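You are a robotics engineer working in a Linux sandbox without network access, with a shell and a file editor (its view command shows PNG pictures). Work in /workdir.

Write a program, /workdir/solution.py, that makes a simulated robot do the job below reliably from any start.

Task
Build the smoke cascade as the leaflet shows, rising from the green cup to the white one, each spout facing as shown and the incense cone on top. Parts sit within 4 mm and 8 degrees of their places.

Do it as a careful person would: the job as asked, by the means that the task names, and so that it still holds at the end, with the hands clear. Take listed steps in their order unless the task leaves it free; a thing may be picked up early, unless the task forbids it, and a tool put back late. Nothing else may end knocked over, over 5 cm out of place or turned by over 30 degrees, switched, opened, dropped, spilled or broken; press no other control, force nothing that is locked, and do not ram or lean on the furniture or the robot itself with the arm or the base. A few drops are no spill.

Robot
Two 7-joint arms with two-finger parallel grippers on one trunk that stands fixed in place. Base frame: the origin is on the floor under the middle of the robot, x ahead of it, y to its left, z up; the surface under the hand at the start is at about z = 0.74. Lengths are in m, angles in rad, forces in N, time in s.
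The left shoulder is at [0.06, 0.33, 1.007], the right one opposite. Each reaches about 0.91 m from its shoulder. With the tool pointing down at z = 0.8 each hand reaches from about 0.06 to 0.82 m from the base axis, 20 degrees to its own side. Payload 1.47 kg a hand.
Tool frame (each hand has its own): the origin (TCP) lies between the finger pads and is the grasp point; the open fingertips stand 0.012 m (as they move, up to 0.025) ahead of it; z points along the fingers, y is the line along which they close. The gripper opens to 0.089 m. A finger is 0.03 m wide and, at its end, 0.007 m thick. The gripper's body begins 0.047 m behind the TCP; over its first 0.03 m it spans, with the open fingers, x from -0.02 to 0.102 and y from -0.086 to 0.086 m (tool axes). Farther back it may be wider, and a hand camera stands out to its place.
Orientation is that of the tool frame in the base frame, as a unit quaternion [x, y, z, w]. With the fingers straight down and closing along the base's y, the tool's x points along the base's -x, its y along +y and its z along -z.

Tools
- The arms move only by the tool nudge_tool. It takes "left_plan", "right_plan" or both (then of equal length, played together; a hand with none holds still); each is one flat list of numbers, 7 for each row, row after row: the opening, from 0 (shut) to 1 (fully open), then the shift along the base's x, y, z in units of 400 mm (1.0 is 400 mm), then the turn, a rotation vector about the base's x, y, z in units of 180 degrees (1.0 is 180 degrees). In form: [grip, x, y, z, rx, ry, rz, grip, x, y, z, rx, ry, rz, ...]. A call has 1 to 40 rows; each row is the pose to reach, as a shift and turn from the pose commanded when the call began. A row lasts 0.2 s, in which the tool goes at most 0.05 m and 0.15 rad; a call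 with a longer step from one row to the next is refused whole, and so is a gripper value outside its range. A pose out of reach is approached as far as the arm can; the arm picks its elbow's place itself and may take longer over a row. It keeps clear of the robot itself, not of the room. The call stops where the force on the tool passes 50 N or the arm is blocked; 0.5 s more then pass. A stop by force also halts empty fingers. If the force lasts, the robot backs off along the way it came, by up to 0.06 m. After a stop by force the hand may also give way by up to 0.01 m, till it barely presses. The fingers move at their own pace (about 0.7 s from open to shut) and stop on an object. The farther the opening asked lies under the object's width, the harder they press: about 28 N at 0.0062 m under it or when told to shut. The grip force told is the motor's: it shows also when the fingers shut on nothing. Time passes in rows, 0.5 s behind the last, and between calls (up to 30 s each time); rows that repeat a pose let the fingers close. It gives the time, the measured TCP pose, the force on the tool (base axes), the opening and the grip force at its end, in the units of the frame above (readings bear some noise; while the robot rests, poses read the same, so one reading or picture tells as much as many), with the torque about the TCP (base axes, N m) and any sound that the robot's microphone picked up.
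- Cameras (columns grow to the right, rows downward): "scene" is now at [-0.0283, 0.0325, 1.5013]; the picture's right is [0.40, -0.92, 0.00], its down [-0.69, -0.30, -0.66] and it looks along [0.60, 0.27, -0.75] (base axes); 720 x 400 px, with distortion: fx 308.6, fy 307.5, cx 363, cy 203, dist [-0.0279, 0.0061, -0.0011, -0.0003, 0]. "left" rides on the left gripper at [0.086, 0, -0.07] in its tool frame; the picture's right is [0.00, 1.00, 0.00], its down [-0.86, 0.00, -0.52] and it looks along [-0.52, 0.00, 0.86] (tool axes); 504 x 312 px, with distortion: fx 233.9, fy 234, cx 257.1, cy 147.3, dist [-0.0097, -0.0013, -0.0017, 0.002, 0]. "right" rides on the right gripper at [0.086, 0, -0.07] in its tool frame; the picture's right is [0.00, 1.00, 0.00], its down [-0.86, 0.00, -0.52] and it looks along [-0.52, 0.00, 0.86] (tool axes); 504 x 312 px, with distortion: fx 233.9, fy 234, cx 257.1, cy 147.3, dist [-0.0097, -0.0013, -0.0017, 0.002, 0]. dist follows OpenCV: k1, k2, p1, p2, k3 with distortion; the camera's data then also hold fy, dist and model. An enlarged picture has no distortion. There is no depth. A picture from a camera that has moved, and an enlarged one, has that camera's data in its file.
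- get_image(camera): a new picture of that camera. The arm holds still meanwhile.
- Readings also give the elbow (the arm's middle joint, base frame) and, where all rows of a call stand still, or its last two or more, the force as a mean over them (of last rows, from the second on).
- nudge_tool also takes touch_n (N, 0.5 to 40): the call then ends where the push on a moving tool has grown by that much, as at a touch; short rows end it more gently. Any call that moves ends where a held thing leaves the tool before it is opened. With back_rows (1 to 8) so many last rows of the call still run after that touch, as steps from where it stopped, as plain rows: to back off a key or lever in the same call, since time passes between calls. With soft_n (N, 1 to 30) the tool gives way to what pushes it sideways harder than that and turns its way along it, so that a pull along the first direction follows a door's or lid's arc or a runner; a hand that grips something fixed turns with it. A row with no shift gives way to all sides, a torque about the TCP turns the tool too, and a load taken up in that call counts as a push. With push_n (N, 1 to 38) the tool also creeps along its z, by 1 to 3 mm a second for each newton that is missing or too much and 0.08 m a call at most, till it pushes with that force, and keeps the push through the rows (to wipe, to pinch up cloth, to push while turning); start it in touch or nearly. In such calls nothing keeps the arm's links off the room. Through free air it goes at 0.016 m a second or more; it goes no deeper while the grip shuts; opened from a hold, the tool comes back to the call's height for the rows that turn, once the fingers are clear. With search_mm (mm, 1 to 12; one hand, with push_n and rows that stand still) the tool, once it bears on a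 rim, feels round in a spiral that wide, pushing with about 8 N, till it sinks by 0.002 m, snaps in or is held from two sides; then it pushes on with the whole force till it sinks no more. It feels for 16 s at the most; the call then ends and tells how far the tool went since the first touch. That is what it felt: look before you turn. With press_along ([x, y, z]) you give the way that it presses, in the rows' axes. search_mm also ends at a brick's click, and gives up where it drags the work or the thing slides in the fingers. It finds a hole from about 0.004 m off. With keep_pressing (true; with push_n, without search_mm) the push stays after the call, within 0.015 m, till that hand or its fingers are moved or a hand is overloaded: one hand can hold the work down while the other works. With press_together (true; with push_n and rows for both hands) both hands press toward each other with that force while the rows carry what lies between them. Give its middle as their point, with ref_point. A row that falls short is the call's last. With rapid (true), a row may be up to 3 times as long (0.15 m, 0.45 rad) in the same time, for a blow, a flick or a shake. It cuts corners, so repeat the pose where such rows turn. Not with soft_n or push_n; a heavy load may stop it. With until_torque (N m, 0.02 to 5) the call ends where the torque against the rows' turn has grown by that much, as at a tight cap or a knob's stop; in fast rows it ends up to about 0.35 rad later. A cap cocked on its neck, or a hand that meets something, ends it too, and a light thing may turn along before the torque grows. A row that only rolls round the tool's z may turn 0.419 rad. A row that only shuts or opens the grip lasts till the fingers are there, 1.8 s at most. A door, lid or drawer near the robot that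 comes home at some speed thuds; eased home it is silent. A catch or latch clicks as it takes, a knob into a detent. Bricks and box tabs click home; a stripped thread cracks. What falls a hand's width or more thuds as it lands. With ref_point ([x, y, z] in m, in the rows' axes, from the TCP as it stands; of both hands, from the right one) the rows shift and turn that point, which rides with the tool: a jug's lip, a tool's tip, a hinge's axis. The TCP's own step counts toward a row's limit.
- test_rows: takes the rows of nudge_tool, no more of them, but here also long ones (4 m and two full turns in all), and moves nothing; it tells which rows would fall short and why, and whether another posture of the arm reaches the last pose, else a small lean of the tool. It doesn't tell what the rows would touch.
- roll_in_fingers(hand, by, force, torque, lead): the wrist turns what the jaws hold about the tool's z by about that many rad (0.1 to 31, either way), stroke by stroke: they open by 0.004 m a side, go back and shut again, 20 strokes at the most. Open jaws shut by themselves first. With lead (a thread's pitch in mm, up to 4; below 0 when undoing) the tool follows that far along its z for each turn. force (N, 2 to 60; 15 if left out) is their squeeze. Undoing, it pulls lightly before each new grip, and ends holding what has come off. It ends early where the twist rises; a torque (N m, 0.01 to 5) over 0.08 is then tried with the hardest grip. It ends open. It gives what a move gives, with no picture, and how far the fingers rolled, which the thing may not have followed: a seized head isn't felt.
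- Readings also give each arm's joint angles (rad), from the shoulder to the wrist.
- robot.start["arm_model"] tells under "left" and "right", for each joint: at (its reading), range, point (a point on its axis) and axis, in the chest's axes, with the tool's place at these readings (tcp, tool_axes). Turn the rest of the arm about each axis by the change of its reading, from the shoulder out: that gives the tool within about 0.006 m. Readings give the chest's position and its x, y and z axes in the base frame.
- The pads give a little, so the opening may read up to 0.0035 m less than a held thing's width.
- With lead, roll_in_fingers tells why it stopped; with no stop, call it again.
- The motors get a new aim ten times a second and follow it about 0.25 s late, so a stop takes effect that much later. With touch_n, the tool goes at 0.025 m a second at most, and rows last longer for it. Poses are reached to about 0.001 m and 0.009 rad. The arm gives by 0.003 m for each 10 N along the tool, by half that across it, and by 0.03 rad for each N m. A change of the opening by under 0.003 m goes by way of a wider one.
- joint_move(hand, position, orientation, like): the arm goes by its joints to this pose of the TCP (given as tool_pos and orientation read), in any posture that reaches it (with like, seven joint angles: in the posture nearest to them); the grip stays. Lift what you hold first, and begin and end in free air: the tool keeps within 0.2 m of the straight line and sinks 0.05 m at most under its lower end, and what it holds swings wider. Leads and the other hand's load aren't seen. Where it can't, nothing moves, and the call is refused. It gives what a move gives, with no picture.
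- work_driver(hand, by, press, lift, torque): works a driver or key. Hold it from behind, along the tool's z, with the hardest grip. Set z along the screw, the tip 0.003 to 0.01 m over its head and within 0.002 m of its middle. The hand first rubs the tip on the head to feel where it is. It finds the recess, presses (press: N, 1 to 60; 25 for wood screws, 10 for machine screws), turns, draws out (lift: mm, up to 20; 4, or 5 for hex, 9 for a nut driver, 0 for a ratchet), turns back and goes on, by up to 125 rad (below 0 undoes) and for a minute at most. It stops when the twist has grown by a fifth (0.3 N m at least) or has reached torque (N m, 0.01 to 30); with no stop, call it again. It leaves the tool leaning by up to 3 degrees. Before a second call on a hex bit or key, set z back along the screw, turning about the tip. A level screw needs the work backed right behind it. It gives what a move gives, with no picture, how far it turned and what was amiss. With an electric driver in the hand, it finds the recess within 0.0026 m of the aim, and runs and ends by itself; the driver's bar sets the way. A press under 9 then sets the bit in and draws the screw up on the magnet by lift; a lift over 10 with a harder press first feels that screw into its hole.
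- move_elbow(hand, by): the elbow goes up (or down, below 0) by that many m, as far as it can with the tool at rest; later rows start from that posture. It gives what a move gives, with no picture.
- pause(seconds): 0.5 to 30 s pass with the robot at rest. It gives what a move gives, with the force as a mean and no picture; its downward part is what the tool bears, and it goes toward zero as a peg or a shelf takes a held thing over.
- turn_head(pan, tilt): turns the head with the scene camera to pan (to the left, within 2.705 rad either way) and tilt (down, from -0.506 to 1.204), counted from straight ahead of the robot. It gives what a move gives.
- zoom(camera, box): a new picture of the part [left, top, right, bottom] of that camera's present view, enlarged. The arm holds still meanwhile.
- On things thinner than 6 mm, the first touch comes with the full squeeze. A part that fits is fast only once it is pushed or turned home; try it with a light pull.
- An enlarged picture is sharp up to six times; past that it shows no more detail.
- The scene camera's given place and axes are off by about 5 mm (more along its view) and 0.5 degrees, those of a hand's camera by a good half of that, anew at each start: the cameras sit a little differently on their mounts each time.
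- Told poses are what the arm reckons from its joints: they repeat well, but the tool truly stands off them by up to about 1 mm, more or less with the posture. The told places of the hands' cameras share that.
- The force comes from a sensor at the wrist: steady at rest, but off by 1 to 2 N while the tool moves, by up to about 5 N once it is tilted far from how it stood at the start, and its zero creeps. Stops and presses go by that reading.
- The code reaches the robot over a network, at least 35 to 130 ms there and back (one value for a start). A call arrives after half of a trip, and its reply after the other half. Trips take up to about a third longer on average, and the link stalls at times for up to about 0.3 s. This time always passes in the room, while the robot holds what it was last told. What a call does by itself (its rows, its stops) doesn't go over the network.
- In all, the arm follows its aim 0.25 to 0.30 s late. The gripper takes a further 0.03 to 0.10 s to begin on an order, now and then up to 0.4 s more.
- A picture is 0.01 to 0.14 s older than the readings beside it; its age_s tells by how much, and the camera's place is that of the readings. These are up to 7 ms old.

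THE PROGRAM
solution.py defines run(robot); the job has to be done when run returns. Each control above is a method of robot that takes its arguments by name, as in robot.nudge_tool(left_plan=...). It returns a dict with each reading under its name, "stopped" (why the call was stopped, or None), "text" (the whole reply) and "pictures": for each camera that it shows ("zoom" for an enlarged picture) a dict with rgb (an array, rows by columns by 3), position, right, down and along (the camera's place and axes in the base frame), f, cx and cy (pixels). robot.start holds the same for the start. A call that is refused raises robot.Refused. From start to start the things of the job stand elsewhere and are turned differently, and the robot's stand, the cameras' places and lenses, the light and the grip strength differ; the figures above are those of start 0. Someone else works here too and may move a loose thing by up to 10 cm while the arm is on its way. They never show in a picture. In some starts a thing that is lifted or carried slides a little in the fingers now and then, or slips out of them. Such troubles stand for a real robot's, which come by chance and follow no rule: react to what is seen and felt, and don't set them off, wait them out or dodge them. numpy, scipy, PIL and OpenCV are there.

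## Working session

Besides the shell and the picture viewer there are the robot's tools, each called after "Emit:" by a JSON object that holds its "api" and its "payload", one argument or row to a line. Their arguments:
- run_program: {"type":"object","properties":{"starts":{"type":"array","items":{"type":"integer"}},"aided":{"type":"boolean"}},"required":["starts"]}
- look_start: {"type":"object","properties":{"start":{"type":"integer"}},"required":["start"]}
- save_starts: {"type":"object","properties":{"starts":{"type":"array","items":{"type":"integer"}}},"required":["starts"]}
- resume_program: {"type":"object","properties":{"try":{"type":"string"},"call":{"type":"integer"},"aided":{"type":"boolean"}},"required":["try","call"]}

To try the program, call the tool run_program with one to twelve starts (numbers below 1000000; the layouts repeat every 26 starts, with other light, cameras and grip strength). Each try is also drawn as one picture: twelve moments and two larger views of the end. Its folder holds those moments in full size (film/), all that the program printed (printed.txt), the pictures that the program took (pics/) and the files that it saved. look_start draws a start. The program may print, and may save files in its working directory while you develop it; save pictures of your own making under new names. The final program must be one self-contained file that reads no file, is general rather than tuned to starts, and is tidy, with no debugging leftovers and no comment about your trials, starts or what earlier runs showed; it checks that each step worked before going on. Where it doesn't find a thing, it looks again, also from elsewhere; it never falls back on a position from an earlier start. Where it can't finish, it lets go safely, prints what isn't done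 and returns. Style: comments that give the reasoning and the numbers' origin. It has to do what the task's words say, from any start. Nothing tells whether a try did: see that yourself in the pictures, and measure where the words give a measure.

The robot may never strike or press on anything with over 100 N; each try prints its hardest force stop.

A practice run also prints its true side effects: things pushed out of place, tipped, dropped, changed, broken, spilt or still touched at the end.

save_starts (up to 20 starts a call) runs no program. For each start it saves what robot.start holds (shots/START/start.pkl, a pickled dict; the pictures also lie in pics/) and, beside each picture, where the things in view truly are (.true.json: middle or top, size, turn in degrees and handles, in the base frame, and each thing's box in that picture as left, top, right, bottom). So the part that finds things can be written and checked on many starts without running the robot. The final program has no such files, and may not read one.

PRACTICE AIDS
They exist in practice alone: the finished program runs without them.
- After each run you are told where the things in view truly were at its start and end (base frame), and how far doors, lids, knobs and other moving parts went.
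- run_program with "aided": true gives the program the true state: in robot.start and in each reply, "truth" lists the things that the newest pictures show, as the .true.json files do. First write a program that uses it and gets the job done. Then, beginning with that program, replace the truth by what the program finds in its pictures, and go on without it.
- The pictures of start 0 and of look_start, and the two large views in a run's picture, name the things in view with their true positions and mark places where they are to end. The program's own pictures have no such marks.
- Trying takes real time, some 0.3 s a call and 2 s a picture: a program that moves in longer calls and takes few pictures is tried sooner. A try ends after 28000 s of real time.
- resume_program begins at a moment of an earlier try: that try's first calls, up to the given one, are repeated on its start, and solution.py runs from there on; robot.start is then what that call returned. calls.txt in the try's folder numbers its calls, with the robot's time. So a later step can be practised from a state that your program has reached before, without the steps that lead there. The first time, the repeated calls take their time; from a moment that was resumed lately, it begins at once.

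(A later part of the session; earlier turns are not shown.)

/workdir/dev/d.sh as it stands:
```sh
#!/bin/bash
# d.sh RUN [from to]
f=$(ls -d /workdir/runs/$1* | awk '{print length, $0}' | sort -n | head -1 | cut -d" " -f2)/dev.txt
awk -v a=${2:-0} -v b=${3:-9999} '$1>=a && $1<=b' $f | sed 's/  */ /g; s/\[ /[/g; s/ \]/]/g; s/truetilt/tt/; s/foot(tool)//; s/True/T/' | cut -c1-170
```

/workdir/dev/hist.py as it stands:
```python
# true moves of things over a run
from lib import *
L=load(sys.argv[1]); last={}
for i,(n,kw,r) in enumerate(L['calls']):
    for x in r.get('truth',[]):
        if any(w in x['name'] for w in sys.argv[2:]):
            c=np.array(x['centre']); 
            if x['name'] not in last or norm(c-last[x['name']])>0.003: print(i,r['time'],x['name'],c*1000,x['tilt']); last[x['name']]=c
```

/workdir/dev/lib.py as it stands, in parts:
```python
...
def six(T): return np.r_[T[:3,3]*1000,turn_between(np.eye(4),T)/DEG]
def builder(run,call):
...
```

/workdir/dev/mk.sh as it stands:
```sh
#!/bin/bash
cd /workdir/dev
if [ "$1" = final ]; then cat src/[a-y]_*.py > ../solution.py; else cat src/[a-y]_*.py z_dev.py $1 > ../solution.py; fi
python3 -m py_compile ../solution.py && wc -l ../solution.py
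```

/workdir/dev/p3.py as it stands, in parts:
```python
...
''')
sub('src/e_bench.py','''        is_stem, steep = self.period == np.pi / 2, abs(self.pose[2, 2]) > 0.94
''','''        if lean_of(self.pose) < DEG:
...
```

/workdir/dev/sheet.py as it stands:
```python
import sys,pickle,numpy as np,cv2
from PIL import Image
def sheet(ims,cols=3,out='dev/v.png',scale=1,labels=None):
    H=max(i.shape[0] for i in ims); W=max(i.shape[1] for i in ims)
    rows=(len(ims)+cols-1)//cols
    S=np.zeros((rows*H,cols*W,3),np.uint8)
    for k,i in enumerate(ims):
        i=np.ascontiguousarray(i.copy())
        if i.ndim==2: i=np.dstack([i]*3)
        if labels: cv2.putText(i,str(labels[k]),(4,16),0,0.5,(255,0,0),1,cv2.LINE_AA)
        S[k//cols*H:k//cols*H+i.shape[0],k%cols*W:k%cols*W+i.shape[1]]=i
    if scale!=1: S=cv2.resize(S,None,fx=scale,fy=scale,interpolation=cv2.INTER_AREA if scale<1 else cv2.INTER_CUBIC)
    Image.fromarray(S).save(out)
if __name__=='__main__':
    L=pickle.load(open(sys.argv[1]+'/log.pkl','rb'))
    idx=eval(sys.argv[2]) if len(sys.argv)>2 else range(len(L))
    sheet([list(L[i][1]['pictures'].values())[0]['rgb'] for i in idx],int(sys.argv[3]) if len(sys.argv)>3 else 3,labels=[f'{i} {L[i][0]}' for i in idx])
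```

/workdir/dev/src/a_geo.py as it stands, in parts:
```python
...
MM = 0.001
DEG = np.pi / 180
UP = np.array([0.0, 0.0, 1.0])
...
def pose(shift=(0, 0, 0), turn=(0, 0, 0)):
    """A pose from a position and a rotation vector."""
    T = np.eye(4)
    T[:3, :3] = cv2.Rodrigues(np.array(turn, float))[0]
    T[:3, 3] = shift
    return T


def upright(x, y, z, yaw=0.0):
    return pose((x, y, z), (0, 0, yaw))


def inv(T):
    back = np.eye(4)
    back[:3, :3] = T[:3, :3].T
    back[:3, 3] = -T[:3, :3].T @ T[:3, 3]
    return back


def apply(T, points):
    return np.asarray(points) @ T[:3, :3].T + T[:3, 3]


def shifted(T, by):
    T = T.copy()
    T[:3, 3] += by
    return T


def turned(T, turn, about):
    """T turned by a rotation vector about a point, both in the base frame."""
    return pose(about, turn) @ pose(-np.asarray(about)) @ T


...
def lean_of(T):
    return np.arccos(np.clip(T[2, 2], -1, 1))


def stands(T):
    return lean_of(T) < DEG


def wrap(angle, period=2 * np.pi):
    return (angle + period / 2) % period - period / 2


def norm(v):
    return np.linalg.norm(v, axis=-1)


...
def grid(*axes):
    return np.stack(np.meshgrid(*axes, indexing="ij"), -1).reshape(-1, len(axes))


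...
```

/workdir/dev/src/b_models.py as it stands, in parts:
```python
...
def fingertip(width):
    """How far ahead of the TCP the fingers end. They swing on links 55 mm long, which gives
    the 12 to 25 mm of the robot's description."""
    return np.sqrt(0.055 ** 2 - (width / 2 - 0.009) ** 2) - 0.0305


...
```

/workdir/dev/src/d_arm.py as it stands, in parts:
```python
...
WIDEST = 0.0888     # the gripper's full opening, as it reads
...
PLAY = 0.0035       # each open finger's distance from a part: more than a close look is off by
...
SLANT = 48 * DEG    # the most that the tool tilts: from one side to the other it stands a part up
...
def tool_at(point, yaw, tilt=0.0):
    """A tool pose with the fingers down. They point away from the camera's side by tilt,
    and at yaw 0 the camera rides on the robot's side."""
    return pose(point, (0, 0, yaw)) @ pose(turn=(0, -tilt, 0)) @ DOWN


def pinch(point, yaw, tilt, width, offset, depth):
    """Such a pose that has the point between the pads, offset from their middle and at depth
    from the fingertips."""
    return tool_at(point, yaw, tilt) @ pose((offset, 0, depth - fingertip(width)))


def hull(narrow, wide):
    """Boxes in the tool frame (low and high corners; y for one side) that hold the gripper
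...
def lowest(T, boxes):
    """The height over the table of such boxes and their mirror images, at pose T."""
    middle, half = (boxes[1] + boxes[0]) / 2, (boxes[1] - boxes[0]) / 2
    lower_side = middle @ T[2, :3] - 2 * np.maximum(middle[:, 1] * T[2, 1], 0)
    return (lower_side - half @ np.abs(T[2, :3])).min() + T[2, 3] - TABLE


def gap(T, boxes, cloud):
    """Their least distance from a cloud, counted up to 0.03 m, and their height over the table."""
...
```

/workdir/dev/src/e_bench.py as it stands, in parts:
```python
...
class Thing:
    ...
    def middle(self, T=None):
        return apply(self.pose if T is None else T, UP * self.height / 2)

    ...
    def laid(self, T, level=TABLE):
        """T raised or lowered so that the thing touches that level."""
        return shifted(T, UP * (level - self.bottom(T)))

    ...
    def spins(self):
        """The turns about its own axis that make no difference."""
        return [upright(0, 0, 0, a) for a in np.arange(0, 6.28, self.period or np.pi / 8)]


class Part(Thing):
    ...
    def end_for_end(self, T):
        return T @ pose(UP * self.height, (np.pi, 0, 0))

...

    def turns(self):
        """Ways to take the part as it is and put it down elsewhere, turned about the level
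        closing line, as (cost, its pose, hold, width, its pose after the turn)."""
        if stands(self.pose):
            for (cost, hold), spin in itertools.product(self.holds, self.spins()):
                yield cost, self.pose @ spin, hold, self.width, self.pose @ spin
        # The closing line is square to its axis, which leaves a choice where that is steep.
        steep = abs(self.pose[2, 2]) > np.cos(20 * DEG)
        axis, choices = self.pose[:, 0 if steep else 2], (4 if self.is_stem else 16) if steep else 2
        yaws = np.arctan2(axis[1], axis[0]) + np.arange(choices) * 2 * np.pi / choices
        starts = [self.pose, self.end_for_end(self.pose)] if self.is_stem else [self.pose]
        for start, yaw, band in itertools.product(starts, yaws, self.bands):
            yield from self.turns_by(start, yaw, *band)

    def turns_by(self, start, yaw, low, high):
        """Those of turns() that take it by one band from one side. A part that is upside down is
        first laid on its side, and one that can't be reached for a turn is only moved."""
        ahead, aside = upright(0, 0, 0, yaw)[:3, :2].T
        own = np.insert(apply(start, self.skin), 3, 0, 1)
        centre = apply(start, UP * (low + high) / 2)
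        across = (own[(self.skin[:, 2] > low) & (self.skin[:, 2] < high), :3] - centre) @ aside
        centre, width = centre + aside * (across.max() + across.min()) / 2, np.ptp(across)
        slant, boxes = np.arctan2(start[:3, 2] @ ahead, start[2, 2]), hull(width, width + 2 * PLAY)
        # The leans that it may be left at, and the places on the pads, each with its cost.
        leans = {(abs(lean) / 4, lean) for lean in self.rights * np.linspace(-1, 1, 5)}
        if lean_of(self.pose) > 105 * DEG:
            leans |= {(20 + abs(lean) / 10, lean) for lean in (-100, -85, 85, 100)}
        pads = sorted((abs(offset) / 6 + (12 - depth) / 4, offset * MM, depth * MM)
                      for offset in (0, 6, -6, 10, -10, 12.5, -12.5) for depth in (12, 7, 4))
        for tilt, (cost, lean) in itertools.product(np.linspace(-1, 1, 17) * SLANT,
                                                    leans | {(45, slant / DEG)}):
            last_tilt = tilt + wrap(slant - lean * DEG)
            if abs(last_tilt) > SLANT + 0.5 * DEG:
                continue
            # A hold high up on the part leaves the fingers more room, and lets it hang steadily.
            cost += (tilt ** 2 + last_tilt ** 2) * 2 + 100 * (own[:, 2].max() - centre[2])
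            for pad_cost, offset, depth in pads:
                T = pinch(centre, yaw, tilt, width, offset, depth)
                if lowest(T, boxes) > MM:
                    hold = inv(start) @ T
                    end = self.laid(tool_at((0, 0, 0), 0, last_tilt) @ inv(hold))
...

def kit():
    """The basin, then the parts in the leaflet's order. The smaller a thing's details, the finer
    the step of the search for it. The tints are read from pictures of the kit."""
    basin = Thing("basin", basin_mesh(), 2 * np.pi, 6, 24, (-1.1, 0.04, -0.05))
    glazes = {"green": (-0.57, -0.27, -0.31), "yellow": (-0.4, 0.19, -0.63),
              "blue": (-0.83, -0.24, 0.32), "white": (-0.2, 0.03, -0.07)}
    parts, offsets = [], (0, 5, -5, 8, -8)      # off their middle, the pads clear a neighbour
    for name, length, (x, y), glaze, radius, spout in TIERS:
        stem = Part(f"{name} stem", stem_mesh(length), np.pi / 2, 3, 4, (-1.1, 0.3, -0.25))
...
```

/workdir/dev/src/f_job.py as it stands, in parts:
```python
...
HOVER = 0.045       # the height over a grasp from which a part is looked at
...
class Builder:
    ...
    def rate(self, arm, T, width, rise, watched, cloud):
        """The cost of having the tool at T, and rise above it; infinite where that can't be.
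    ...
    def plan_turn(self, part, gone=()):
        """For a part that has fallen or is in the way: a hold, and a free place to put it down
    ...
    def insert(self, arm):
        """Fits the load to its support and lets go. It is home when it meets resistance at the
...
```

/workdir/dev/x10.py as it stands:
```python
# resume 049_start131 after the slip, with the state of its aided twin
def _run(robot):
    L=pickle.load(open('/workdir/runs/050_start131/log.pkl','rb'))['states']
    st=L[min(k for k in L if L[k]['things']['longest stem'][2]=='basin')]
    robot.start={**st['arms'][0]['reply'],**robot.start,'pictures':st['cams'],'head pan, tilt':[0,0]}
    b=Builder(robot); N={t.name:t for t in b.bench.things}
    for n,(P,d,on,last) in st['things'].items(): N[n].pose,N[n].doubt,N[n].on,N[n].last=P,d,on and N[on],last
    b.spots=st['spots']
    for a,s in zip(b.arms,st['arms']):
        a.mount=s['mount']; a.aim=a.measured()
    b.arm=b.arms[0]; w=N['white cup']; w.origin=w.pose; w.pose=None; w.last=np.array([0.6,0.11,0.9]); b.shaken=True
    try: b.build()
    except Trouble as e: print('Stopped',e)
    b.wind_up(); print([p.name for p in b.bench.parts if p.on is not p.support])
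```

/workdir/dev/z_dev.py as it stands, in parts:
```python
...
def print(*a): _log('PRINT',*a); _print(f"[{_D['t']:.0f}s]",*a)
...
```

Emit:
{"api": "resume_program", "payload": {
  "try": "049_start131",
  "call": 246,
  "aided": true
}}

```text
start 131: the program ran to its end; ended at 348 s after 6 calls; force stops 0; side effects: none; picture: runs/051_start131/film.png
truly, at the start (base frame, m): black basin middle [0.533, 0.076, 0.753], turned 177.0 degrees; shortest stem middle [0.689, 0.221, 0.773], turned -84.0 degrees; green spouted cup middle [0.474, -0.322, 0.756], turned -121.0 degrees; short stem middle [0.68, 0.312, 0.785], turned -84.0 degrees; yellow spouted cup middle [0.691, 0.082, 0.756], turned -146.0 degrees; long stem middle [0.693, 0.175, 0.797], turned -84.0 degrees; blue spouted cup middle [0.478, -0.15, 0.756], turned -138.0 degrees; longest stem middle [0.684, 0.267, 0.809], turned -84.0 degrees; white spouted cup middle [0.77, 0.301, 0.756], turned -88.0 degrees; brass cone collar middle [0.589, -0.097, 0.753], turned 38.0 degrees; incense cone middle [0.704, -0.149, 0.758], turned -106.0 degrees; stem holder middle [0.687, 0.244, 0.752], turned -84.0 degrees
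truly, at the end (base frame, m): black basin middle [0.533, 0.076, 0.753], turned 177.0 degrees; shortest stem middle [0.49, 0.097, 0.773], turned -93.0 degrees; green spouted cup middle [0.49, 0.104, 0.803], turned 86.0 degrees; short stem middle [0.534, 0.094, 0.785], turned -3.0 degrees; yellow spouted cup middle [0.528, 0.095, 0.827], turned 176.0 degrees; long stem middle [0.531, 0.05, 0.797], turned 176.0 degrees; blue spouted cup middle [0.531, 0.057, 0.851], turned 86.0 degrees; longest stem middle [0.575, 0.048, 0.809], turned -4.0 degrees; white spouted cup middle [0.579, 0.092, 0.763], turned -105.0 degrees; brass cone collar middle [0.589, -0.097, 0.753], turned 38.0 degrees; incense cone middle [0.704, -0.149, 0.758], turned -106.0 degrees; stem holder middle [0.687, 0.244, 0.752], turned -84.0 degrees; leaflet middle [0.864, 0.015, 0.873], turned -90.0 degrees
state(s); return f(s,*a)
                                                                    ~^^^^^^
  File "solution.py", line 2097, in advance
    self.fetch(part)
    ~~~~~~~~~~^^^^^^
  File "solution.py", line 2040, in fetch
    self.make_room(part)
    ~~~~~~~~~~~~~~^^^^^^
  File "solution.py", line 2208, in <lambda>
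    f=getattr(cls,name); setattr(cls,name,lambda *a,**k:g(f,*a,**k))
                                                        ~^^^^^^^^^^
  File "solution.py", line 2298, in _
    def _(f,s,*a): raise KeyError('stop')
                   ^^^^^^^^^^^^^^^^^^^^^^
KeyError: 'stop'

state(s); return f(s,*a)
                                                                    ~^^^^^^
  File "solution.py", line 2097, in advance
    self.fetch(part)
    ~~~~~~~~~~^^^^^^
  File "solution.py", line 2040, in fetch
    self.make_room(part)
    ~~~~~~~~~~~~~~^^^^^^
  File "solution.py", line 2208, in <lambda>
    f=getattr(cls,name); setattr(cls,name,lambda *a,**k:g(f,*a,**k))
                                                        ~^^^^^^^^^^
  File "solution.py", line 2298, in _
    def _(f,s,*a): raise KeyError('stop')
                   ^^^^^^^^^^^^^^^^^^^^^^
KeyError: 'stop'
```

```bash
cd /workdir/dev; ./d.sh 051 | cut -c1-200 | head -12
cat > q18.py <<'E'
from lib import *
b,N=builder('051',999); p=N['white cup']
print(six(p.pose),lean_of(p.pose)/DEG,p.doubt,N['basin'].doubt,len(p.skin))
def grabs(self,steep=0.5,skew=0.35):
    own=apply(self.pose,self.skin)
    for yaw,tilt in itertools.product(np.arange(24)*np.pi/12,np.linspace(-1,1,7)*SLANT):
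        frame=tool_at(self.middle(),yaw,tilt); x,y,z=apply(inv(frame),own).T
        for offset,depth in itertools.product(np.arange(-5,6)*4*MM,np.arange(-5,5)*3*MM):
            inside=np.minimum(15*MM-abs(x-offset),depth-MM-z)
            held=inside>2*MM
            if held.sum()<20: continue
            lo,hi=y[held].min(),y[held].max(); width=hi-lo
            near=y[inside>-2*MM]
            flare=max(lo-near.min(),near.max()-hi)/(4*MM)
            if flare>steep: continue
            xz=np.c_[x,z]; A,B=xz[held&(y<lo+0.5*MM)],xz[held&(y>hi-0.5*MM)]
            sk=norm(A[:,None]-B).min()/width
            if sk>skew or width<5*MM: continue
            T=frame@pose((offset,(lo+hi)/2,depth-fingertip(width)))
            yield flare*10+sk*10+2*tilt**2,T,width,(yaw/DEG,tilt/DEG,offset/MM,depth/MM,flare,sk)
t=time.time(); G=sorted(grabs(p,1.0,0.5),key=first); print(len(G),time.time()-t)
for gone in ([],[q for q in b.bench.parts]):
    cloud=b.bench.cloud([p,*gone]); cloud=cloud[norm((cloud[:,:3]-p.middle())[:,:2])<0.25]
    t=time.time(); n=0
    loc=cloud[norm(cloud[:,:3]-p.middle())<0.06]
    for c,T,w,info in G:
        bx=hull(w,w+2*PLAY)
        if gap(T,(bx[0][:2],bx[1][:2]),loc)[0]<0: continue
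        r=[b.rate(a,T,w,HOVER,p.middle(),cloud) for a in b.arms]
        if min(r)<np.inf:
            n+=1
            if n<14: print(f'{c:.1f}',np.round(r,1),f'w{w*1000:.0f}',np.array(info))
    print(n,time.time()-t)
E
python3 q18.py
```

```text
 339.0 #2 v0 find white cup T 1.9s lean41 err [-5.9 2.4 -4.9] -43.5 tt 40
 342.5 #4 v1 track basin T m0.77 sh0.60 d[1.5 -0.] -0.2 err [0.3 1.1 1.] -0.3 tt 0
 347.8 #6 v2 track basin T m0.67 sh0.23 d[-0. 0.7] 0.2 err [0.3 1.8 1.] -0.1 tt 0
 347.8 #6 v3 pin white cup T 9.7s lean40 up8.1 err [-2.4 3.3 3.4] -45.1 tt 40 40:0.85 37:0.59 24:0.41 108:0.38 102:0.40 94:0.29 11:0.41 95:0.23 25:0.46
 347.8 #6 PLAN white cup NONE 0.9s
 347.8 #6 Traceback (most recent call last):
 347.8 #6 Traceback (most recent call last):
 347.8 #6 real 22
[ 583.88  107.19  756.5    27.09   46.04 -142.22] 39.890334370755546 0.001 0.0005696805629396375 1425
11394 0.8404042720794678
1.2 [3.9 inf] w45 [225.   16.    4.   -3.    0.    0.1]
1.2 [3.6 inf] w45 [ 45.   -16.    -4.    -6.     0.     0.11]
1.2 [3.9 inf] w45 [225.    16.     4.    -6.     0.     0.11]
1.7 [2.9 inf] w45 [ 45.  -32.    0.   -3.    0.    0.1]
1.7 [3.4 inf] w45 [ 45.  -32.    0.    0.    0.    0.1]
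1.7 [3.1 inf] w45 [225.   32.    0.   -3.    0.    0.1]
1.7 [3.6 inf] w45 [225.   32.    0.    0.    0.    0.1]
1.8 [3.1 inf] w45 [225.    32.     0.    -6.     0.01   0.11]
1.8 [2.9 inf] w45 [ 45.   -32.     0.    -6.     0.01   0.11]
1.9 [3.9 inf] w45 [225.    16.     4.     0.     0.07   0.1 ]
2.3 [4.8 inf] w45 [ 45.   -32.     0.     3.     0.07   0.1 ]
2.3 [ 5. inf] w45 [225.    32.     0.     3.     0.07   0.1 ]
3.1 [5.1 inf] w44 [ 45.   -48.     0.     3.     0.11   0.07]
378 7.075325012207031
0.0 [0.3 0. ] w47 [240.   0. -16.  -3.   0.   0.]
0.0 [4.8 4.5] w47 [240.   0. -16.   0.   0.   0.]
0.0 [0.3 0. ] w47 [240.   0. -12.  -3.   0.   0.]
0.0 [4.8 4.5] w47 [240.   0. -12.   0.   0.   0.]
0.0 [0.3 0. ] w47 [240.   0.  -8.  -3.   0.   0.]
0.0 [4.8 4.5] w47 [240.   0.  -8.   0.   0.   0.]
0.0 [0.3 0. ] w47 [240.   0.  -4.  -3.   0.   0.]
0.0 [4.8 4.5] w47 [240.   0.  -4.   0.   0.   0.]
0.0 [0.3 0.1] w47 [240.   0.   0.  -3.   0.   0.]
0.0 [4.8 4.5] w47 [240.   0.   0.   0.   0.   0.]
0.0 [0.3 0.3] w47 [240.   0.   4.  -3.   0.   0.]
0.0 [4.5 4.5] w47 [240.   0.   4.   0.   0.   0.]
0.0 [4.7 4.6] w47 [240.   0.   4.   3.   0.   0.]
4035 13.605124235153198
```

```bash
cd /workdir/dev; cp -r src src_bak_0945; cat ed.py; python3 - <<'E'
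from ed import *
import re
f='src/e_bench.py'; s=open(f).read()
old=s[s.index("    def turns(self):"):s.index("def kit():")]
new='''    def turns(self):
        """Ways to take the part as it is and put it down elsewhere, turned about the level
        closing line, as (cost, its pose, hold, width, its pose after the turn)."""
        if stands(self.pose):
            for (cost, hold), spin in itertools.product(self.holds, self.spins()):
                yield cost, self.pose @ spin, hold, self.width, self.pose @ spin
        # The closing line is square to its axis, which leaves a choice where that is steep.
        steep = abs(self.pose[2, 2]) > np.cos(20 * DEG)
        axis, choices = self.pose[:, 0 if steep else 2], (4 if self.is_stem else 16) if steep else 2
        yaws = np.arctan2(axis[1], axis[0]) + np.arange(choices) * 2 * np.pi / choices
        starts = [self.pose, self.end_for_end(self.pose)] if self.is_stem else [self.pose]
        for start, yaw, band in itertools.product(starts, yaws, self.bands):
            yield from self.turns_by(start, yaw, *band)
        for yaw, tilt in grid(yaws[0] + np.arange(24) * np.pi / 12, np.linspace(-1, 1, 7) * SLANT):
            yield from self.grabs(yaw, tilt)

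    def turns_by(self, start, yaw, low, high):
        """Those of turns() that take it by one band from one side. A part that is upside down is
        first laid on its side."""
        ahead, aside = upright(0, 0, 0, yaw)[:3, :2].T
        own = np.insert(apply(start, self.skin), 3, 0, 1)
        centre = apply(start, UP * (low + high) / 2)
        across = (own[(self.skin[:, 2] > low) & (self.skin[:, 2] < high), :3] - centre) @ aside
        centre, width = centre + aside * (across.max() + across.min()) / 2, np.ptp(across)
        slant, boxes = np.arctan2(start[:3, 2] @ ahead, start[2, 2]), hull(width, width + 2 * PLAY)
        # The leans that it may be left at, and the places on the pads, each with its cost.
        leans = {(abs(lean) / 4, lean) for lean in self.rights * np.linspace(-1, 1, 5)}
        if lean_of(self.pose) > 105 * DEG:
            leans |= {(20 + abs(lean) / 10, lean) for lean in (-100, -85, 85, 100)}
        pads = sorted((abs(offset) / 6 + (12 - depth) / 4, offset * MM, depth * MM)
                      for offset in (0, 6, -6, 10, -10, 12.5, -12.5) for depth in (12, 7, 4))
        for tilt, (cost, lean) in itertools.product(np.linspace(-1, 1, 17) * SLANT, leans):
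            last_tilt = tilt + wrap(slant - lean * DEG)
            if abs(last_tilt) > SLANT + 0.5 * DEG:
                continue
            # A hold high up on the part leaves the fingers more room, and lets it hang steadily.
            cost += (tilt ** 2 + last_tilt ** 2) * 2 + 100 * (own[:, 2].max() - centre[2])
            for pad_cost, offset, depth in pads:
                T = pinch(centre, yaw, tilt, width, offset, depth)
                if lowest(T, boxes) > MM:
                    hold = inv(start) @ T
                    end = self.laid(tool_at((0, 0, 0), 0, last_tilt) @ inv(hold))
                    # Only the pads' own give may be taken up by the rest of the part.
                    if lowest(end @ hold, boxes) > MM and gap(T, boxes, own)[0] > -1.2 * MM:
                        yield cost + pad_cost, start, hold, width, end
                        break

    def grabs(self, yaw, tilt):
        """Those of turns() that only move it, to where it can be turned. Any place will do where
        both pads bear 2 mm or more inside their edges, and within 17 degrees of each other's
        normal, which is well within what rubber holds."""
        frame = tool_at(self.middle(), yaw, tilt)
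        own = apply(inv(frame) @ self.pose, self.skin)
        x, y, z = own.T
        for offset in np.arange(x.min(), x.max(), 5 * MM):
            column = own[abs(x - offset) < 15 * MM]
            for tip in column[:, 2].min() + np.arange(6, 37, 3) * MM:
                between = column[column[:, 2] < tip]
                low, high = between[:, 1].min(), between[:, 1].max()
                a, b = (between[abs(between[:, 1] - side) < MM].mean(0) for side in (low, high))
                inside = min(min(tip - p[2], 15 * MM - abs(p[0] - offset)) for p in (a, b))
                skew, width = norm((a - b)[::2]) / (high - low + MM), high - low
                T = frame @ pose((offset, (low + high) / 2, tip - fingertip(width)))
                if inside > 2 * MM and skew < 0.3 and 0.01 < width < WIDEST - 2 * PLAY:
                    cost = 45 + 2 * tilt ** 2 + 20 * skew + 100 * norm((a + b) / 2)
                    cost += max(0, 8 - inside / MM)
                    yield cost, self.pose, inv(self.pose) @ T, width, self.pose
                    if inside > 8 * MM:
                        break


'''
open(f,'w').write(s.replace(old,new))
E
cat > q19.py <<'E'
from lib import *
b,N=builder('051',999); p=N['white cup']
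t=time.time(); G=list(p.turns()); print(len(G),time.time()-t)
for gone in ([],[q for q in b.bench.parts]):
    t=time.time(); r=b.plan_turn(p,gone); T=r.start@r.hold
    print(r.cost,r.arm.side,r.width,six(T),time.time()-t, inv(T)[:3]@np.r_[p.middle(),1]*1000)
for n in('longest stem','collar','incense cone','green cup'):
    q=N[n]; q.on=None; q.pose=q.laid(upright(0.6,-0.2,0,0.3)@pose(turn=(0,np.pi/2,0))); t=time.time(); G=list(q.turns()); print(n,len(G),sum(g[0]>=45 for g in G),time.time()-t)
E
python3 q19.py
```

```text
def sub(f,a,b):
    f='/workdir/dev/'+f; s=open(f).read(); assert s.count(a)==1,(f,a,s.count(a)); open(f,'w').write(s.replace(a,b))
def between(f,a,b,new):
    f='/workdir/dev/'+f; s=open(f).read(); i=s.index(a); j=s.index(b,i) if b else len(s); open(f,'w').write(s[:i]+new+s[j:])
3050 1.056199312210083
54.825268652683505 left 0.04450789196062953 [ 593.42  104.27  795.86   62.45 -152.69    8.78] 7.707846164703369 [ 5.77  3.59 29.71]
11.272420723401606 right 0.0514790621898155 [574.59  81.75 791.73 143.29 108.94  -0.  ] 1.4079346656799316 [16.64  2.14 22.83]
longest stem 1716 1708 1.0648541450500488
collar 3536 3525 0.5145478248596191
incense cone 2241 2236 0.4385044574737549
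green cup 1764 1746 0.9021332263946533
```

```bash
cd /workdir/dev; python3 - <<'E'
from ed import *
between('src/e_bench.py','    def grabs(self, yaw, tilt):','def kit():','''    def grabs(self, yaw, tilt):
        """Those of turns() that only move it, to where it can be turned. Any place on it will do
        where both pads bear 2 mm or more inside their edges and face each other to 0.3 rad, which
        is well within what rubber holds. Best are the pads' middles, near the part's own."""
        frame, own = tool_at(self.middle(), yaw, tilt), apply(self.pose, self.skin)
        skin, own = apply(inv(frame), own), np.insert(own, 3, 0, 1)
        for offset in np.arange(skin[:, 0].min(), skin[:, 0].max(), 5 * MM):
            column = skin[abs(skin[:, 0] - offset) < 15 * MM]       # a pad is 30 mm wide
            for tip in column[:, 2].min() + np.arange(6, 37, 3) * MM:
                held = column[column[:, 2] < tip]
                sides, width = (held[:, 1].min(), held[:, 1].max()), np.ptp(held[:, 1])
                a, b = (held[abs(held[:, 1] - side) < MM].mean(0) for side in sides)
                inside = min(min(tip - z, 15 * MM - abs(x - offset)) for x, _, z in (a, b))
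                skew, wide = np.arctan2(norm((a - b)[::2]), width), width + 2 * PLAY
                if inside < 2 * MM or skew > 0.3 or not 0.01 < width < WIDEST - 2 * PLAY:
                    continue
                T = frame @ pose((offset, np.mean(sides), tip - fingertip(width)))
                if all(gap(shifted(T, UP * up), hull(wide, wide), own)[0] > 0 for up in (0, 0.012)):
                    cost = 2 * tilt ** 2 + 20 * skew + 50 * norm(a + b) + max(0, 8 - inside / MM)
                    yield 45 + cost, self.pose, inv(self.pose) @ T, width, self.pose
                if inside > 8 * MM:
                    break


''')
E
awk 'length>100' src/*.py; python3 q19.py; ./mk.sh x10.py
```

```text
3043 2.4801833629608154
54.865727116106605 left 0.04450789196062954 [ 593.42  104.27  795.86   62.45 -152.69    8.78] 9.568581819534302 [ 5.77  3.59 29.71]
11.272420723401606 right 0.0514790621898155 [574.59  81.75 791.73 143.29 108.94  -0.  ] 2.881453275680542 [16.64  2.14 22.83]
longest stem 1666 1658 1.681107521057129
collar 3532 3521 1.8020451068878174
incense cone 2246 2241 1.1244897842407227
green cup 1754 1736 1.6076974868774414
2320 ../solution.py
```

Emit:
{"api": "resume_program", "payload": {
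  "try": "049_start131",
  "call": 246,
  "aided": true
}}

```text
start 131: the program ran to its end; ended at 1827 s after 570 calls; force stops 0; side effects: none; picture: runs/052_start131/film.png
truly, at the start (base frame, m): black basin middle [0.533, 0.076, 0.753], turned 177.0 degrees; shortest stem middle [0.689, 0.221, 0.773], turned -84.0 degrees; green spouted cup middle [0.474, -0.322, 0.756], turned -121.0 degrees; short stem middle [0.68, 0.312, 0.785], turned -84.0 degrees; yellow spouted cup middle [0.691, 0.082, 0.756], turned -146.0 degrees; long stem middle [0.693, 0.175, 0.797], turned -84.0 degrees; blue spouted cup middle [0.478, -0.15, 0.756], turned -138.0 degrees; longest stem middle [0.684, 0.267, 0.809], turned -84.0 degrees; white spouted cup middle [0.77, 0.301, 0.756], turned -88.0 degrees; brass cone collar middle [0.589, -0.097, 0.753], turned 38.0 degrees; incense cone middle [0.704, -0.149, 0.758], turned -106.0 degrees; stem holder middle [0.687, 0.244, 0.752], turned -84.0 degrees
truly, at the end (base frame, m): black basin middle [0.533, 0.076, 0.753], turned 177.0 degrees; shortest stem middle [0.49, 0.097, 0.773], turned -93.0 degrees; green spouted cup middle [0.49, 0.103, 0.803], turned 87.0 degrees; short stem middle [0.534, 0.094, 0.785], turned -3.0 degrees; yellow spouted cup middle [0.528, 0.095, 0.827], turned 176.0 degrees; long stem middle [0.531, 0.051, 0.797], turned 176.0 degrees; blue spouted cup middle [0.531, 0.057, 0.851], turned 86.0 degrees; longest stem middle [0.575, 0.048, 0.809], turned -4.0 degrees; white spouted cup middle [0.569, 0.048, 0.875], turned 179.0 degrees; brass cone collar middle [0.575, 0.049, 0.89], turned 57.0 degrees; incense cone middle [0.575, 0.05, 0.916], turned -162.0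 degrees
[373s] Trying again: no way is free for the left arm.
[379s] Trying again: the white cup has slipped out of the fingers.
[814s] Trying again: the white cup is not to be seen.
[1090s] Trying again: the white cup is not to be seen.
[1380s] Trying again: the white cup is not to be seen.
[1736s] Trying again: the incense cone has slipped out of the fingers.
[1827s] []
```

```bash
cd /workdir/dev; ./d.sh 052 340 480 | cut -c1-190; echo ...; ./d.sh 052 481 1520 | grep -v "find white cup False" | cut -c1-190 | head -70; python3 hist.py 052 "white spouted cup" | head -30
```

```text
 341.9 #4 v1 track basin T m0.76 sh0.60 d[1.4 -0.1] -0.0 err [0.2 1. 1.] -0.1 tt 0
 347.1 #6 v2 track basin T m0.68 sh0.22 d[0.1 0.8] 0.0 err [0.3 1.8 1.] -0.1 tt 0
 347.1 #6 v3 pin white cup T 7.0s lean40 up8.0 err [-2.4 3.4 3.3] -44.9 tt 40 40:0.85 3:0.33 22:0.46 40:0.84 22:0.46 169:0.21 108:0.34 8:0.22 123:0.24
 347.1 #6 PLAN white cup left c55.0 w45 tilt-16 post[114.5 2.] -> [482.8 -70.] tilt-16 lean40 7.3s
 370.1 #12 lower 25.0 left -0.2 F[0.2, -0.1, -0.1] side[0.2 -0.4]
 372.9 #14 PRINT Trying again: no way is free for the left arm.
 372.9 #14 STATE
 377.1 #16 TEXT heard: thud
 377.1 #16 STOP stopped in row 7 (left hand): the held thing left the tool; the commanded pose is now the measured one
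 378.7 #17 MOVEFAIL [520.5 135.1 1067. -68.1 166.6 0.] [529. 138. 1050.3 67.3 -165.7 0.9] [-0.021, 0.11, 0.426, 1.682, -0.024, 1.367, -1.96] (np.float64(0.125526027390090
 378.7 #17 PRINT Trying again: the white cup has slipped out of the fingers.
 378.7 #17 STATE
 380.3 #19 v5 find white cup T 1.9s lean63 err [27.7 -106. 27.1] 79.7 tt 67
 384.2 #21 v6 track stem holder T m0.85 sh0.33 d[2. -0.6] -0.3 err [0.5 1.4 0.] 0.3 tt 0
 388.4 #23 v7 track stem holder T m0.84 sh0.54 d[-0.8 -0.8] 0.0 err [-0.3 0.6 0.] 0.3 tt 0
 388.4 #23 v8 pin white cup False 3.8s lean20 up0.2 err [48.8 -100.7 0.4] 137.3 tt 67 67:0.16 161:0.15 45:0.18 22:0.14 15:0.18 164:0.13 105:0.14 20:0.20 74:0.17
 393.8 #25 v10 find white cup T 7.0s lean145 
 402.6 #27 v11 track basin T m0.74 sh0.54 d[-3.3 1.] -1.5 err [-3. 2.7 1.] -1.6 tt 0
 407.2 #29 v12 track basin T m0.85 sh0.20 d[3. -1.8] 1.2 err [0.1 1. 1.] -0.5 tt 0
 407.2 #29 v13 pin white cup False 9.9s lean54 up3.4 139:0.25 19:0.25 51:0.29 14:0.28 54:0.32 61:0.32 164:0.21 2:0.27 13:0.27
 420.1 #31 v15 find white cup T 4.8s lean109 err [-6.5 4.4 11.3] 63.0 tt 67
 426.8 #33 v16 track stem holder T m0.78 sh0.71 d[0.6 0.1] -0.2 err [0.3 0.7 0.] 0.1 tt 0
 431.0 #35 v17 track stem holder T m0.87 sh0.41 d[-0.5 0.8] -0.1 err [-0.2 1.6 0.] 0.0 tt 0
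 431.0 #35 v18 pin white cup T 4.9s lean66 up0.0 err [-0.2 1. 0.7] -7.5 tt 67 102:0.28 66:0.75 15:0.25 86:0.32 17:0.34 25:0.31 92:0.33 25:0.31 70:0.38
 431.0 #35 PLAN white cup left c46.7 w48 tilt-16 post[216.7 -0.3] -> [468.4 -70.8] tilt-16 lean66 3.0s
 447.5 #41 lower 25.0 left -0.3 F[-0.1, 0.3, 0.2] side[0.1 -0.1]
 461.1 #47 lower 30.0 left 10.1 F[-0.2, 0.5, 0.2] touch side[0.7 -0.7]
 467.2 #52 v20 find white cup T 5.5s lean96 err [82.6 89.5 12.2] 161.9 tt 60
 474.6 #54 v21 track basin T m0.80 sh0.41 d[0. 0.3] -0.1 err [0.1 1.3 1.] -0.5 tt 0
 479.1 #56 v22 track basin T m0.76 sh0.26 d[0.9 0.7] -0.4 err [1. 2. 1.] -0.9 tt 0
 479.1 #56 v23 pin white cup False 7.9s lean119 up-3.8 err [82.4 107.6 6.3] -103.2 tt 60 83:0.16 119:0.20 150:0.08 70:0.12 115:0.10 131:0.10 101:0.16 157:0.08 50:0.10
...
 494.7 #58 v25 find white cup T 7.4s lean57 
 504.3 #60 v26 track basin T m0.97 sh0.11 d[-1.3 -1.8] -0.2 err [-0.3 0.1 1.] -1.2 tt 0
 508.9 #62 v27 track basin T m0.60 sh0.16 d[0.6 1.9] 0.7 err [0.3 2. 1.] -0.4 tt 0
 508.9 #62 v28 pin white cup False 9.1s lean111 up4.4 71:0.10 86:0.12 93:0.05 68:0.21 111:0.23 16:0.06 113:0.19 73:0.11 88:0.08
 522.7 #64 v30 find white cup T 6.5s lean67 
 535.5 #68 v31 pin white cup False 4.5s lean89 up14.5 69:0.17 121:0.15 89:0.25 81:0.17 62:0.13 17:0.09 69:0.16 80:0.13 22:0.11
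 545.0 #75 v36 find white cup T 13.1s lean120 
 568.4 #80 v37 pin white cup False 3.8s lean90 up10.9 103:0.23 4:0.18 90:0.33 120:0.14 13:0.17 21:0.20 82:0.20 68:0.06 7:0.12
 576.5 #82 v39 find white cup T 4.5s lean120 err [-66.6 20.6 12.8] 163.6 tt 60
 587.1 #86 v40 pin white cup False 3.8s lean89 up0.1 err [-81.2 9.9 12.2] 5.7 tt 60 118:0.09 98:0.15 103:0.14 79:0.11 26:0.10 77:0.12 104:0.11 58:0.17 89:0.19
 592.8 #88 v42 find white cup T 3.6s lean90 err [-111.7 90.4 12.4] -30.1 tt 60
 602.8 #92 v43 pin white cup False 3.8s lean88 up-2.1 err [-119.3 65.8 9.9] 7.3 tt 60 88:0.08 61:0.12 57:0.12 91:0.06 88:0.18 90:0.15 81:0.08 109:0.10 100:0.07
 609.0 #94 v45 find white cup T 7.3s lean81 
 622.6 #98 v46 pin white cup False 3.7s lean87 up-16.3 88:0.16 45:0.07 7:0.08 14:0.09 100:0.13 122:0.06 87:0.23 160:0.13 94:0.13
 628.5 #100 v48 find white cup T 5.4s lean93 
 639.9 #104 v49 pin white cup False 6.1s lean96 up-16.3 95:0.25 10:0.14 95:0.12 20:0.17 35:0.12 96:0.26 31:0.08 19:0.11 96:0.19
 649.2 #106 v51 find white cup T 7.0s lean31 
 671.0 #112 v52 pin white cup False 3.9s lean68 up-20.0 20:0.04 68:0.25 47:0.05 94:0.11 101:0.11 68:0.23 13:0.06 112:0.17 66:0.06
 683.6 #116 v55 find white cup T 1.7s lean90 
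 691.3 #120 v56 pin white cup False 4.0s lean72 up1.2 73:0.13 96:0.15 172:0.14 77:0.06 55:0.09 167:0.12 46:0.18 72:0.22 161:0.13
 699.9 #122 v58 find white cup T 5.3s lean124 
 715.5 #126 v59 pin white cup False 4.0s lean157 up9.5 122:0.19 13:0.13 115:0.07 170:0.20 170:0.15 44:0.11 157:0.20 22:0.12 14:0.18
 722.4 #128 v61 find white cup T 1.6s lean64 
 730.4 #132 v62 pin white cup False 3.8s lean88 up-14.2 64:0.13 89:0.24 88:0.26 69:0.11 71:0.17 114:0.09 163:0.10 78:0.14 112:0.18
 741.4 #136 v64 find white cup T 3.3s lean14 
 747.0 #138 v65 track basin T m0.71 sh0.40 d[-0.9 -0.7] -0.1 err [-0.6 1.3 1.] -0.5 tt 0
 751.7 #140 v66 track basin T m0.68 sh0.34 d[0.5 -0.6] 0.2 err [-0.1 0.7 1.] -0.3 tt 0
 751.7 #140 v67 pin white cup False 7.8s lean15 up15.1 19:0.27 15:0.29 15:0.27 11:0.17 63:0.14 15:0.28 52:0.19 169:0.15 55:0.11
 763.3 #142 v69 find white cup T 1.7s lean127 
 771.2 #146 v70 pin white cup False 4.1s lean92 up-22.6 123:0.08 98:0.10 31:0.07 92:0.18 90:0.13 97:0.16 88:0.06 5:0.08 24:0.07
 786.4 #150 v73 find white cup T 2.1s lean84 
 794.7 #154 v74 pin white cup False 4.0s lean71 up-11.9 71:0.19 13:0.15 25:0.14 89:0.10 87:0.16 13:0.15 7:0.14 15:0.12 2:0.13
 805.4 #158 v77 find white cup T 2.2s lean89 
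 809.6 #160 v78 track stem holder T m0.90 sh0.36 d[0.4 -0.8] -0.1 err [0.1 0.8 0.] -0.1 tt 0
 813.8 #162 v79 track stem holder T m0.80 sh0.43 d[-0.3 -1.] 0.0 err [-0.2 -0.2 0.] -0.0 tt 0
 813.8 #162 v80 pin white cup False 4.1s lean30 up-17.2 73:0.29 163:0.25 156:0.42 30:0.48 96:0.46 165:0.30 157:0.37 16:0.43 117:0.35
 813.8 #162 PRINT Trying again: the white cup is not to be seen.
 813.8 #162 STATE
 819.5 #164 v82 find white cup T 3.0s lean14 
 824.0 #166 v83 track stem holder T m0.86 sh0.44 d[-0.5 0.7] 0.2 err [-0.7 0.5 0.] 0.2 tt 0
 828.2 #168 v84 track stem holder T m0.88 sh0.35 d[0.6 1.1] 0.1 err [-0.1 1.6 0.] 0.2 tt 0
 828.2 #168 v85 pin white cup False 4.2s lean50 up-12.2 23:0.34 12:0.18 160:0.30 166:0.35 159:0.32 62:0.21 165:0.33 94:0.25 50:0.41
 843.9 #172 v88 find white cup T 2.6s lean69 
 848.0 #174 v89 track stem holder T m0.87 sh0.40 d[0.1 -1.3] -0.2 err [-0. 0.3 0.] 0.0 tt 0
 852.2 #176 v90 track stem holder T m0.80 sh0.47 d[-0. -0.4] -0.0 err [-0. -0.2 0.] -0.0 tt 0
 852.2 #176 v91 pin white cup False 4.1s lean33 up-9.4 75:0.28 176:0.28 9:0.41 156:0.27 169:0.29 154:0.43 103:0.35 33:0.48 87:0.28
 861.4 #183 v96 find white cup T 13.0s lean120 
 884.6 #188 v97 pin white cup False 3.7s lean90 up10.4 103:0.24 15:0.16 90:0.30 13:0.16 117:0.13 20:0.19 31:0.10 20:0.11 10:0.07
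 891.4 #190 v99 find white cup T 4.5s lean26 
 897.5 #192 v100 track stem holder T m0.88 sh0.38 d[0.3 0.7] 0.1 err [0.2 0.6 0.] 0.1 tt 0
 901.7 #194 v101 track stem holder T m0.85 sh0.50 d[-0.7 0.5] 0.1 err [-0.4 1.1 0.] 0.2 tt 0
 901.7 #194 v102 pin white cup False 3.8s lean142 up-8.0 40:0.32 167:0.28 165:0.35 152:0.34 87:0.38 159:0.32 22:0.31 142:0.49 154:0.29
 907.8 #196 v104 find white cup T 2.2s lean18 
 912.6 #198 v105 track stem holder T m0.89 sh0.43 d[0.2 -0.8] -0.1 err [-0.3 0.3 0.] 0.1 tt 0
 917.5 #200 v106 track stem holder T m0.89 sh0.26 d[0.3 1.9] 0.3 err [0.1 2.3 0.] 0.4 tt 0
 917.5 #200 v107 pin white cup False 4.6s lean17 up-22.5 14:0.20 19:0.33 158:0.36 52:0.19 163:0.31 168:0.29 154:0.28 17:0.38 63:0.23
 924.6 #202 v109 find white cup T 3.9s lean90 
 934.6 #206 v110 pin white cup False 4.3s lean91 up-13.7 80:0.17 18:0.15 97:0.25 93:0.13 91:0.26 67:0.15 63:0.23 12:0.11 89:0.10
 951.9 #212 v113 find white cup T 6.1s lean104 
 960.1 #214 v114 track stem holder T m0.83 sh0.73 d[-0.7 -1.8] -0.2 err [-0.6 0.4 0.] 0.2 tt 0
 964.2 #216 v115 track stem holder T m0.90 sh0.46 d[0.9 -0.3] -0.2 err [0.4 0.1 0.] -0.0 tt 0
 964.2 #216 v116 pin white cup False 4.4s lean81 up-3.8 81:0.24 176:0.08 93:0.21 90:0.13 165:0.08 79:0.19 92:0.17 124:0.15 159:0.14
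 971.1 #218 v118 find white cup T 5.6s lean114 
 983.0 #222 v119 pin white cup False 6.1s lean108 up-5.5 108:0.24 89:0.22 90:0.17 84:0.18 28:0.10 69:0.12 86:0.10 16:0.07 19:0.14
 991.3 #224 v121 find white cup T 3.8s lean90 
1001.4 #228 v122 pin white cup False 4.0s lean90 up7.6 112:0.09 90:0.07 93:0.13 82:0.08 5:0.08 39:0.06 90:0.13 92:0.12 97:0.12
1014.2 #232 v125 find white cup T 4.5s lean91 err [-89.5 102.4 4.2] 27.5 tt 60
1024.7 #236 v126 pin white cup False 5.1s lean82 up-17.2 err [-83.2 111.9 -5.9] 139.9 tt 60 96:0.19 85:0.18 169:0.07 83:0.21 92:0.14 82:0.23 22:0.11 9:0.12 84:0.18
1057.1 #246 v131 find white cup T 2.2s lean20 
1066.7 #250 v132 pin white cup False 4.3s lean14 up-8.1 22:0.29 14:0.29 11:0.28 22:0.24 34:0.25 125:0.21 14:0.18 120:0.26 173:0.14
0 338.9 white spouted cup [579.  92. 763.] 40
13 372.9 white spouted cup [580.  91. 791.] 40
14 375.1 white spouted cup [607. 156. 841.] 40
15 377.1 white spouted cup [623. 274. 766.] 66
16 378.7 white spouted cup [637. 264. 759.] 67
42 450.4 white spouted cup [637. 264. 787.] 67
43 453.2 white spouted cup [637. 264. 837.] 67
44 456.6 white spouted cup [ 475.  -85. 1009.] 66
45 458.6 white spouted cup [474. -85. 778.] 68
46 461.1 white spouted cup [475. -85. 759.] 67
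47 462.4 white spouted cup [471. -88. 757.] 61
439 1628.3 white spouted cup [471. -87. 784.] 61
440 1631.7 white spouted cup [484. -84. 774.] 1
441 1634.1 white spouted cup [484. -83. 756.] 1
458 1660.2 white spouted cup [484. -83. 784.] 0
459 1662.0 white spouted cup [484. -84. 809.] 0
460 1666.2 white spouted cup [600. -12. 898.] 0
461 1667.4 white spouted cup [559.  44. 897.] 0
463 1669.6 white spouted cup [569.  49. 894.] 1
464 1670.6 white spouted cup [569.  48. 888.] 1
465 1671.6 white spouted cup [569.  48. 885.] 1
467 1673.6 white spouted cup [569.  48. 881.] 1
469 1675.6 white spouted cup [569.  48. 876.] 1
```

View /workdir/runs/052_start131/film.png

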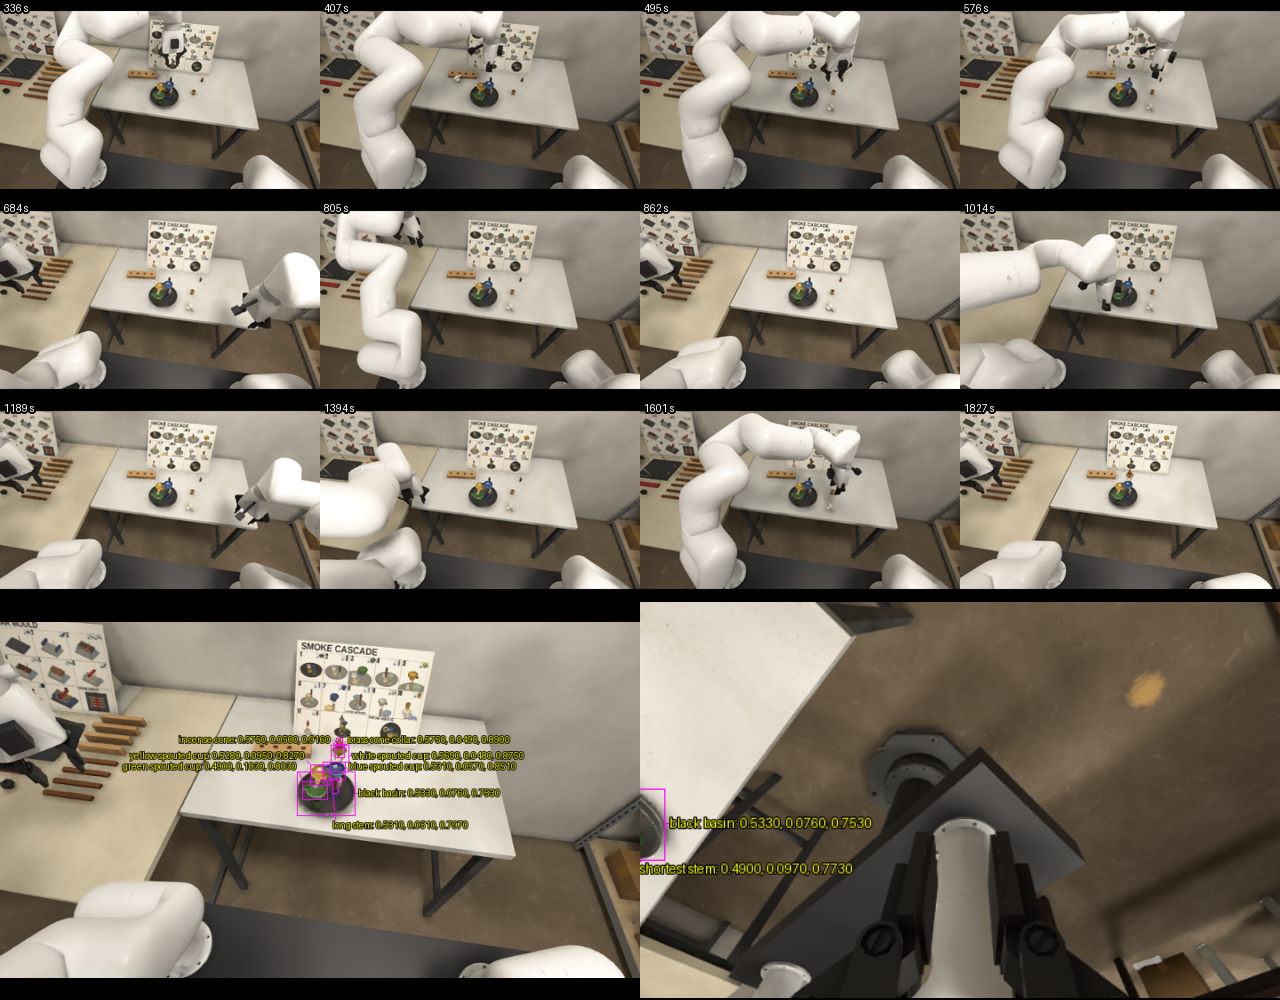

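```bash
cd /workdir/dev; cat show.py | head -30; ./d.sh 052 1560 1640 | cut -c1-190; cat q17.py | head -30
```

```text
# python3 show.py RUN i j k ... : overlays of logged vision calls
from lib import *
def restore(d,B=None):
    B=B or Bench(); N={t.name:t for t in B.things}
    for n,(P,doubt,on) in d['state'].items(): N[n].pose,N[n].doubt,N[n].on=P,doubt,on and N[on]
    v=View(dict(rgb=cv2.imdecode(d['png'],1),f=d['f'],cx=d['c'][0],cy=d['c'][1]),d['T']); h=d['hand']
    if h:
        v.hand=[(finger_mesh(h['width'],True),h['aim'])]
        if h['load']: v.hand.append((N[h['load']].mesh,h['aim']@h['grip']))
    return B,N,v
def overlay(d,B=None,k=1):
    B,N,v=restore(d,B); t=N[d['name']]; T=d.get('out')
    if T is None: return draw(v,[],k)
    return draw(v,[(t.mesh,T)],k,occ=v.hand[:1] if d['kind']=='grip' else B.blockers(v,t,T) if t.pose is not None else v.hand,count=250)
if __name__=='__main__':
    V=load(sys.argv[1])['vis']; idx=[j for a in sys.argv[2:] for j in (range(*map(int,a.split(':'))) if ':' in a else [int(a)])]; B=Bench()
    k=1.5 if len(idx)<=4 else 1
    ims=[overlay(V[i],B,k) for i in idx]; ims=[cv2.resize(i,(int(504*k),int(504*k*i.shape[0]/i.shape[1])),interpolation=cv2.INTER_AREA) if i.shape[1]>504*k+2 else i for i in ims]
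    sheet(ims,2 if len(idx)<=4 else 3,'/workdir/dev/v.png',labels=[f"{i} {V[i]['kind']} {V[i]['name']}" for i in idx])
1567.8 #418 v219 find white cup False 3.9s 
1575.2 #420 v220 find white cup T 2.7s lean92 err [-52.6 52.3 13.] -28.1 tt 60
1583.7 #424 v221 pin white cup False 5.1s lean92 up-11.4 err [-80.7 69.1 0.7] 164.1 tt 60 88:0.14 37:0.08 128:0.08 95:0.17 92:0.26 105:0.17 69:0.20 168:0.10 95:0.09
1591.8 #426 v223 find white cup T 3.4s lean5 err [16.1 3.1 0.3] -3.8 tt 60
1601.1 #430 v224 pin white cup T 5.3s lean60 up0.0 err [1.3 1.1 2.] 3.7 tt 60 11:0.26 172:0.26 173:0.24 61:0.61 60:0.63 72:0.24 18:0.25 94:0.20 82:0.16
1601.1 #430 PLAN white cup right c3.5 w58 tilt30 post[209.2 1.2] -> [480. -80.] tilt-30 lean0 2.1s
1625.5 #438 lower 25.0 left 0.3 F[0.5, 0.1, 0.8] side[0.4 -0.2]
1634.1 #442 lower 30.0 left 11.2 F[-0.8, -0.3, 0.8] touch side[0.1 -0.2]
from lib import *
t=Bench().leaflet; print(t.corners[[0,-1]]*1000)
b,N=builder('046_start96',191); B=b.bench; B.leaflet.doubt=0.004; p=N['long stem']
t0=time.time(); print(b.plan(p).cost); r=b.plan_tow(p,np.inf); print(r[0].name,r[1].cost,r[2],time.time()-t0)
B.set(B.holder,shifted(B.holder.pose,r[2]),MM); print(b.plan(p).cost)
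b,N=builder('046_start96',35); B=b.bench; B.leaflet.doubt=0.004; print(b.plan(N['shortest stem']).cost)
```

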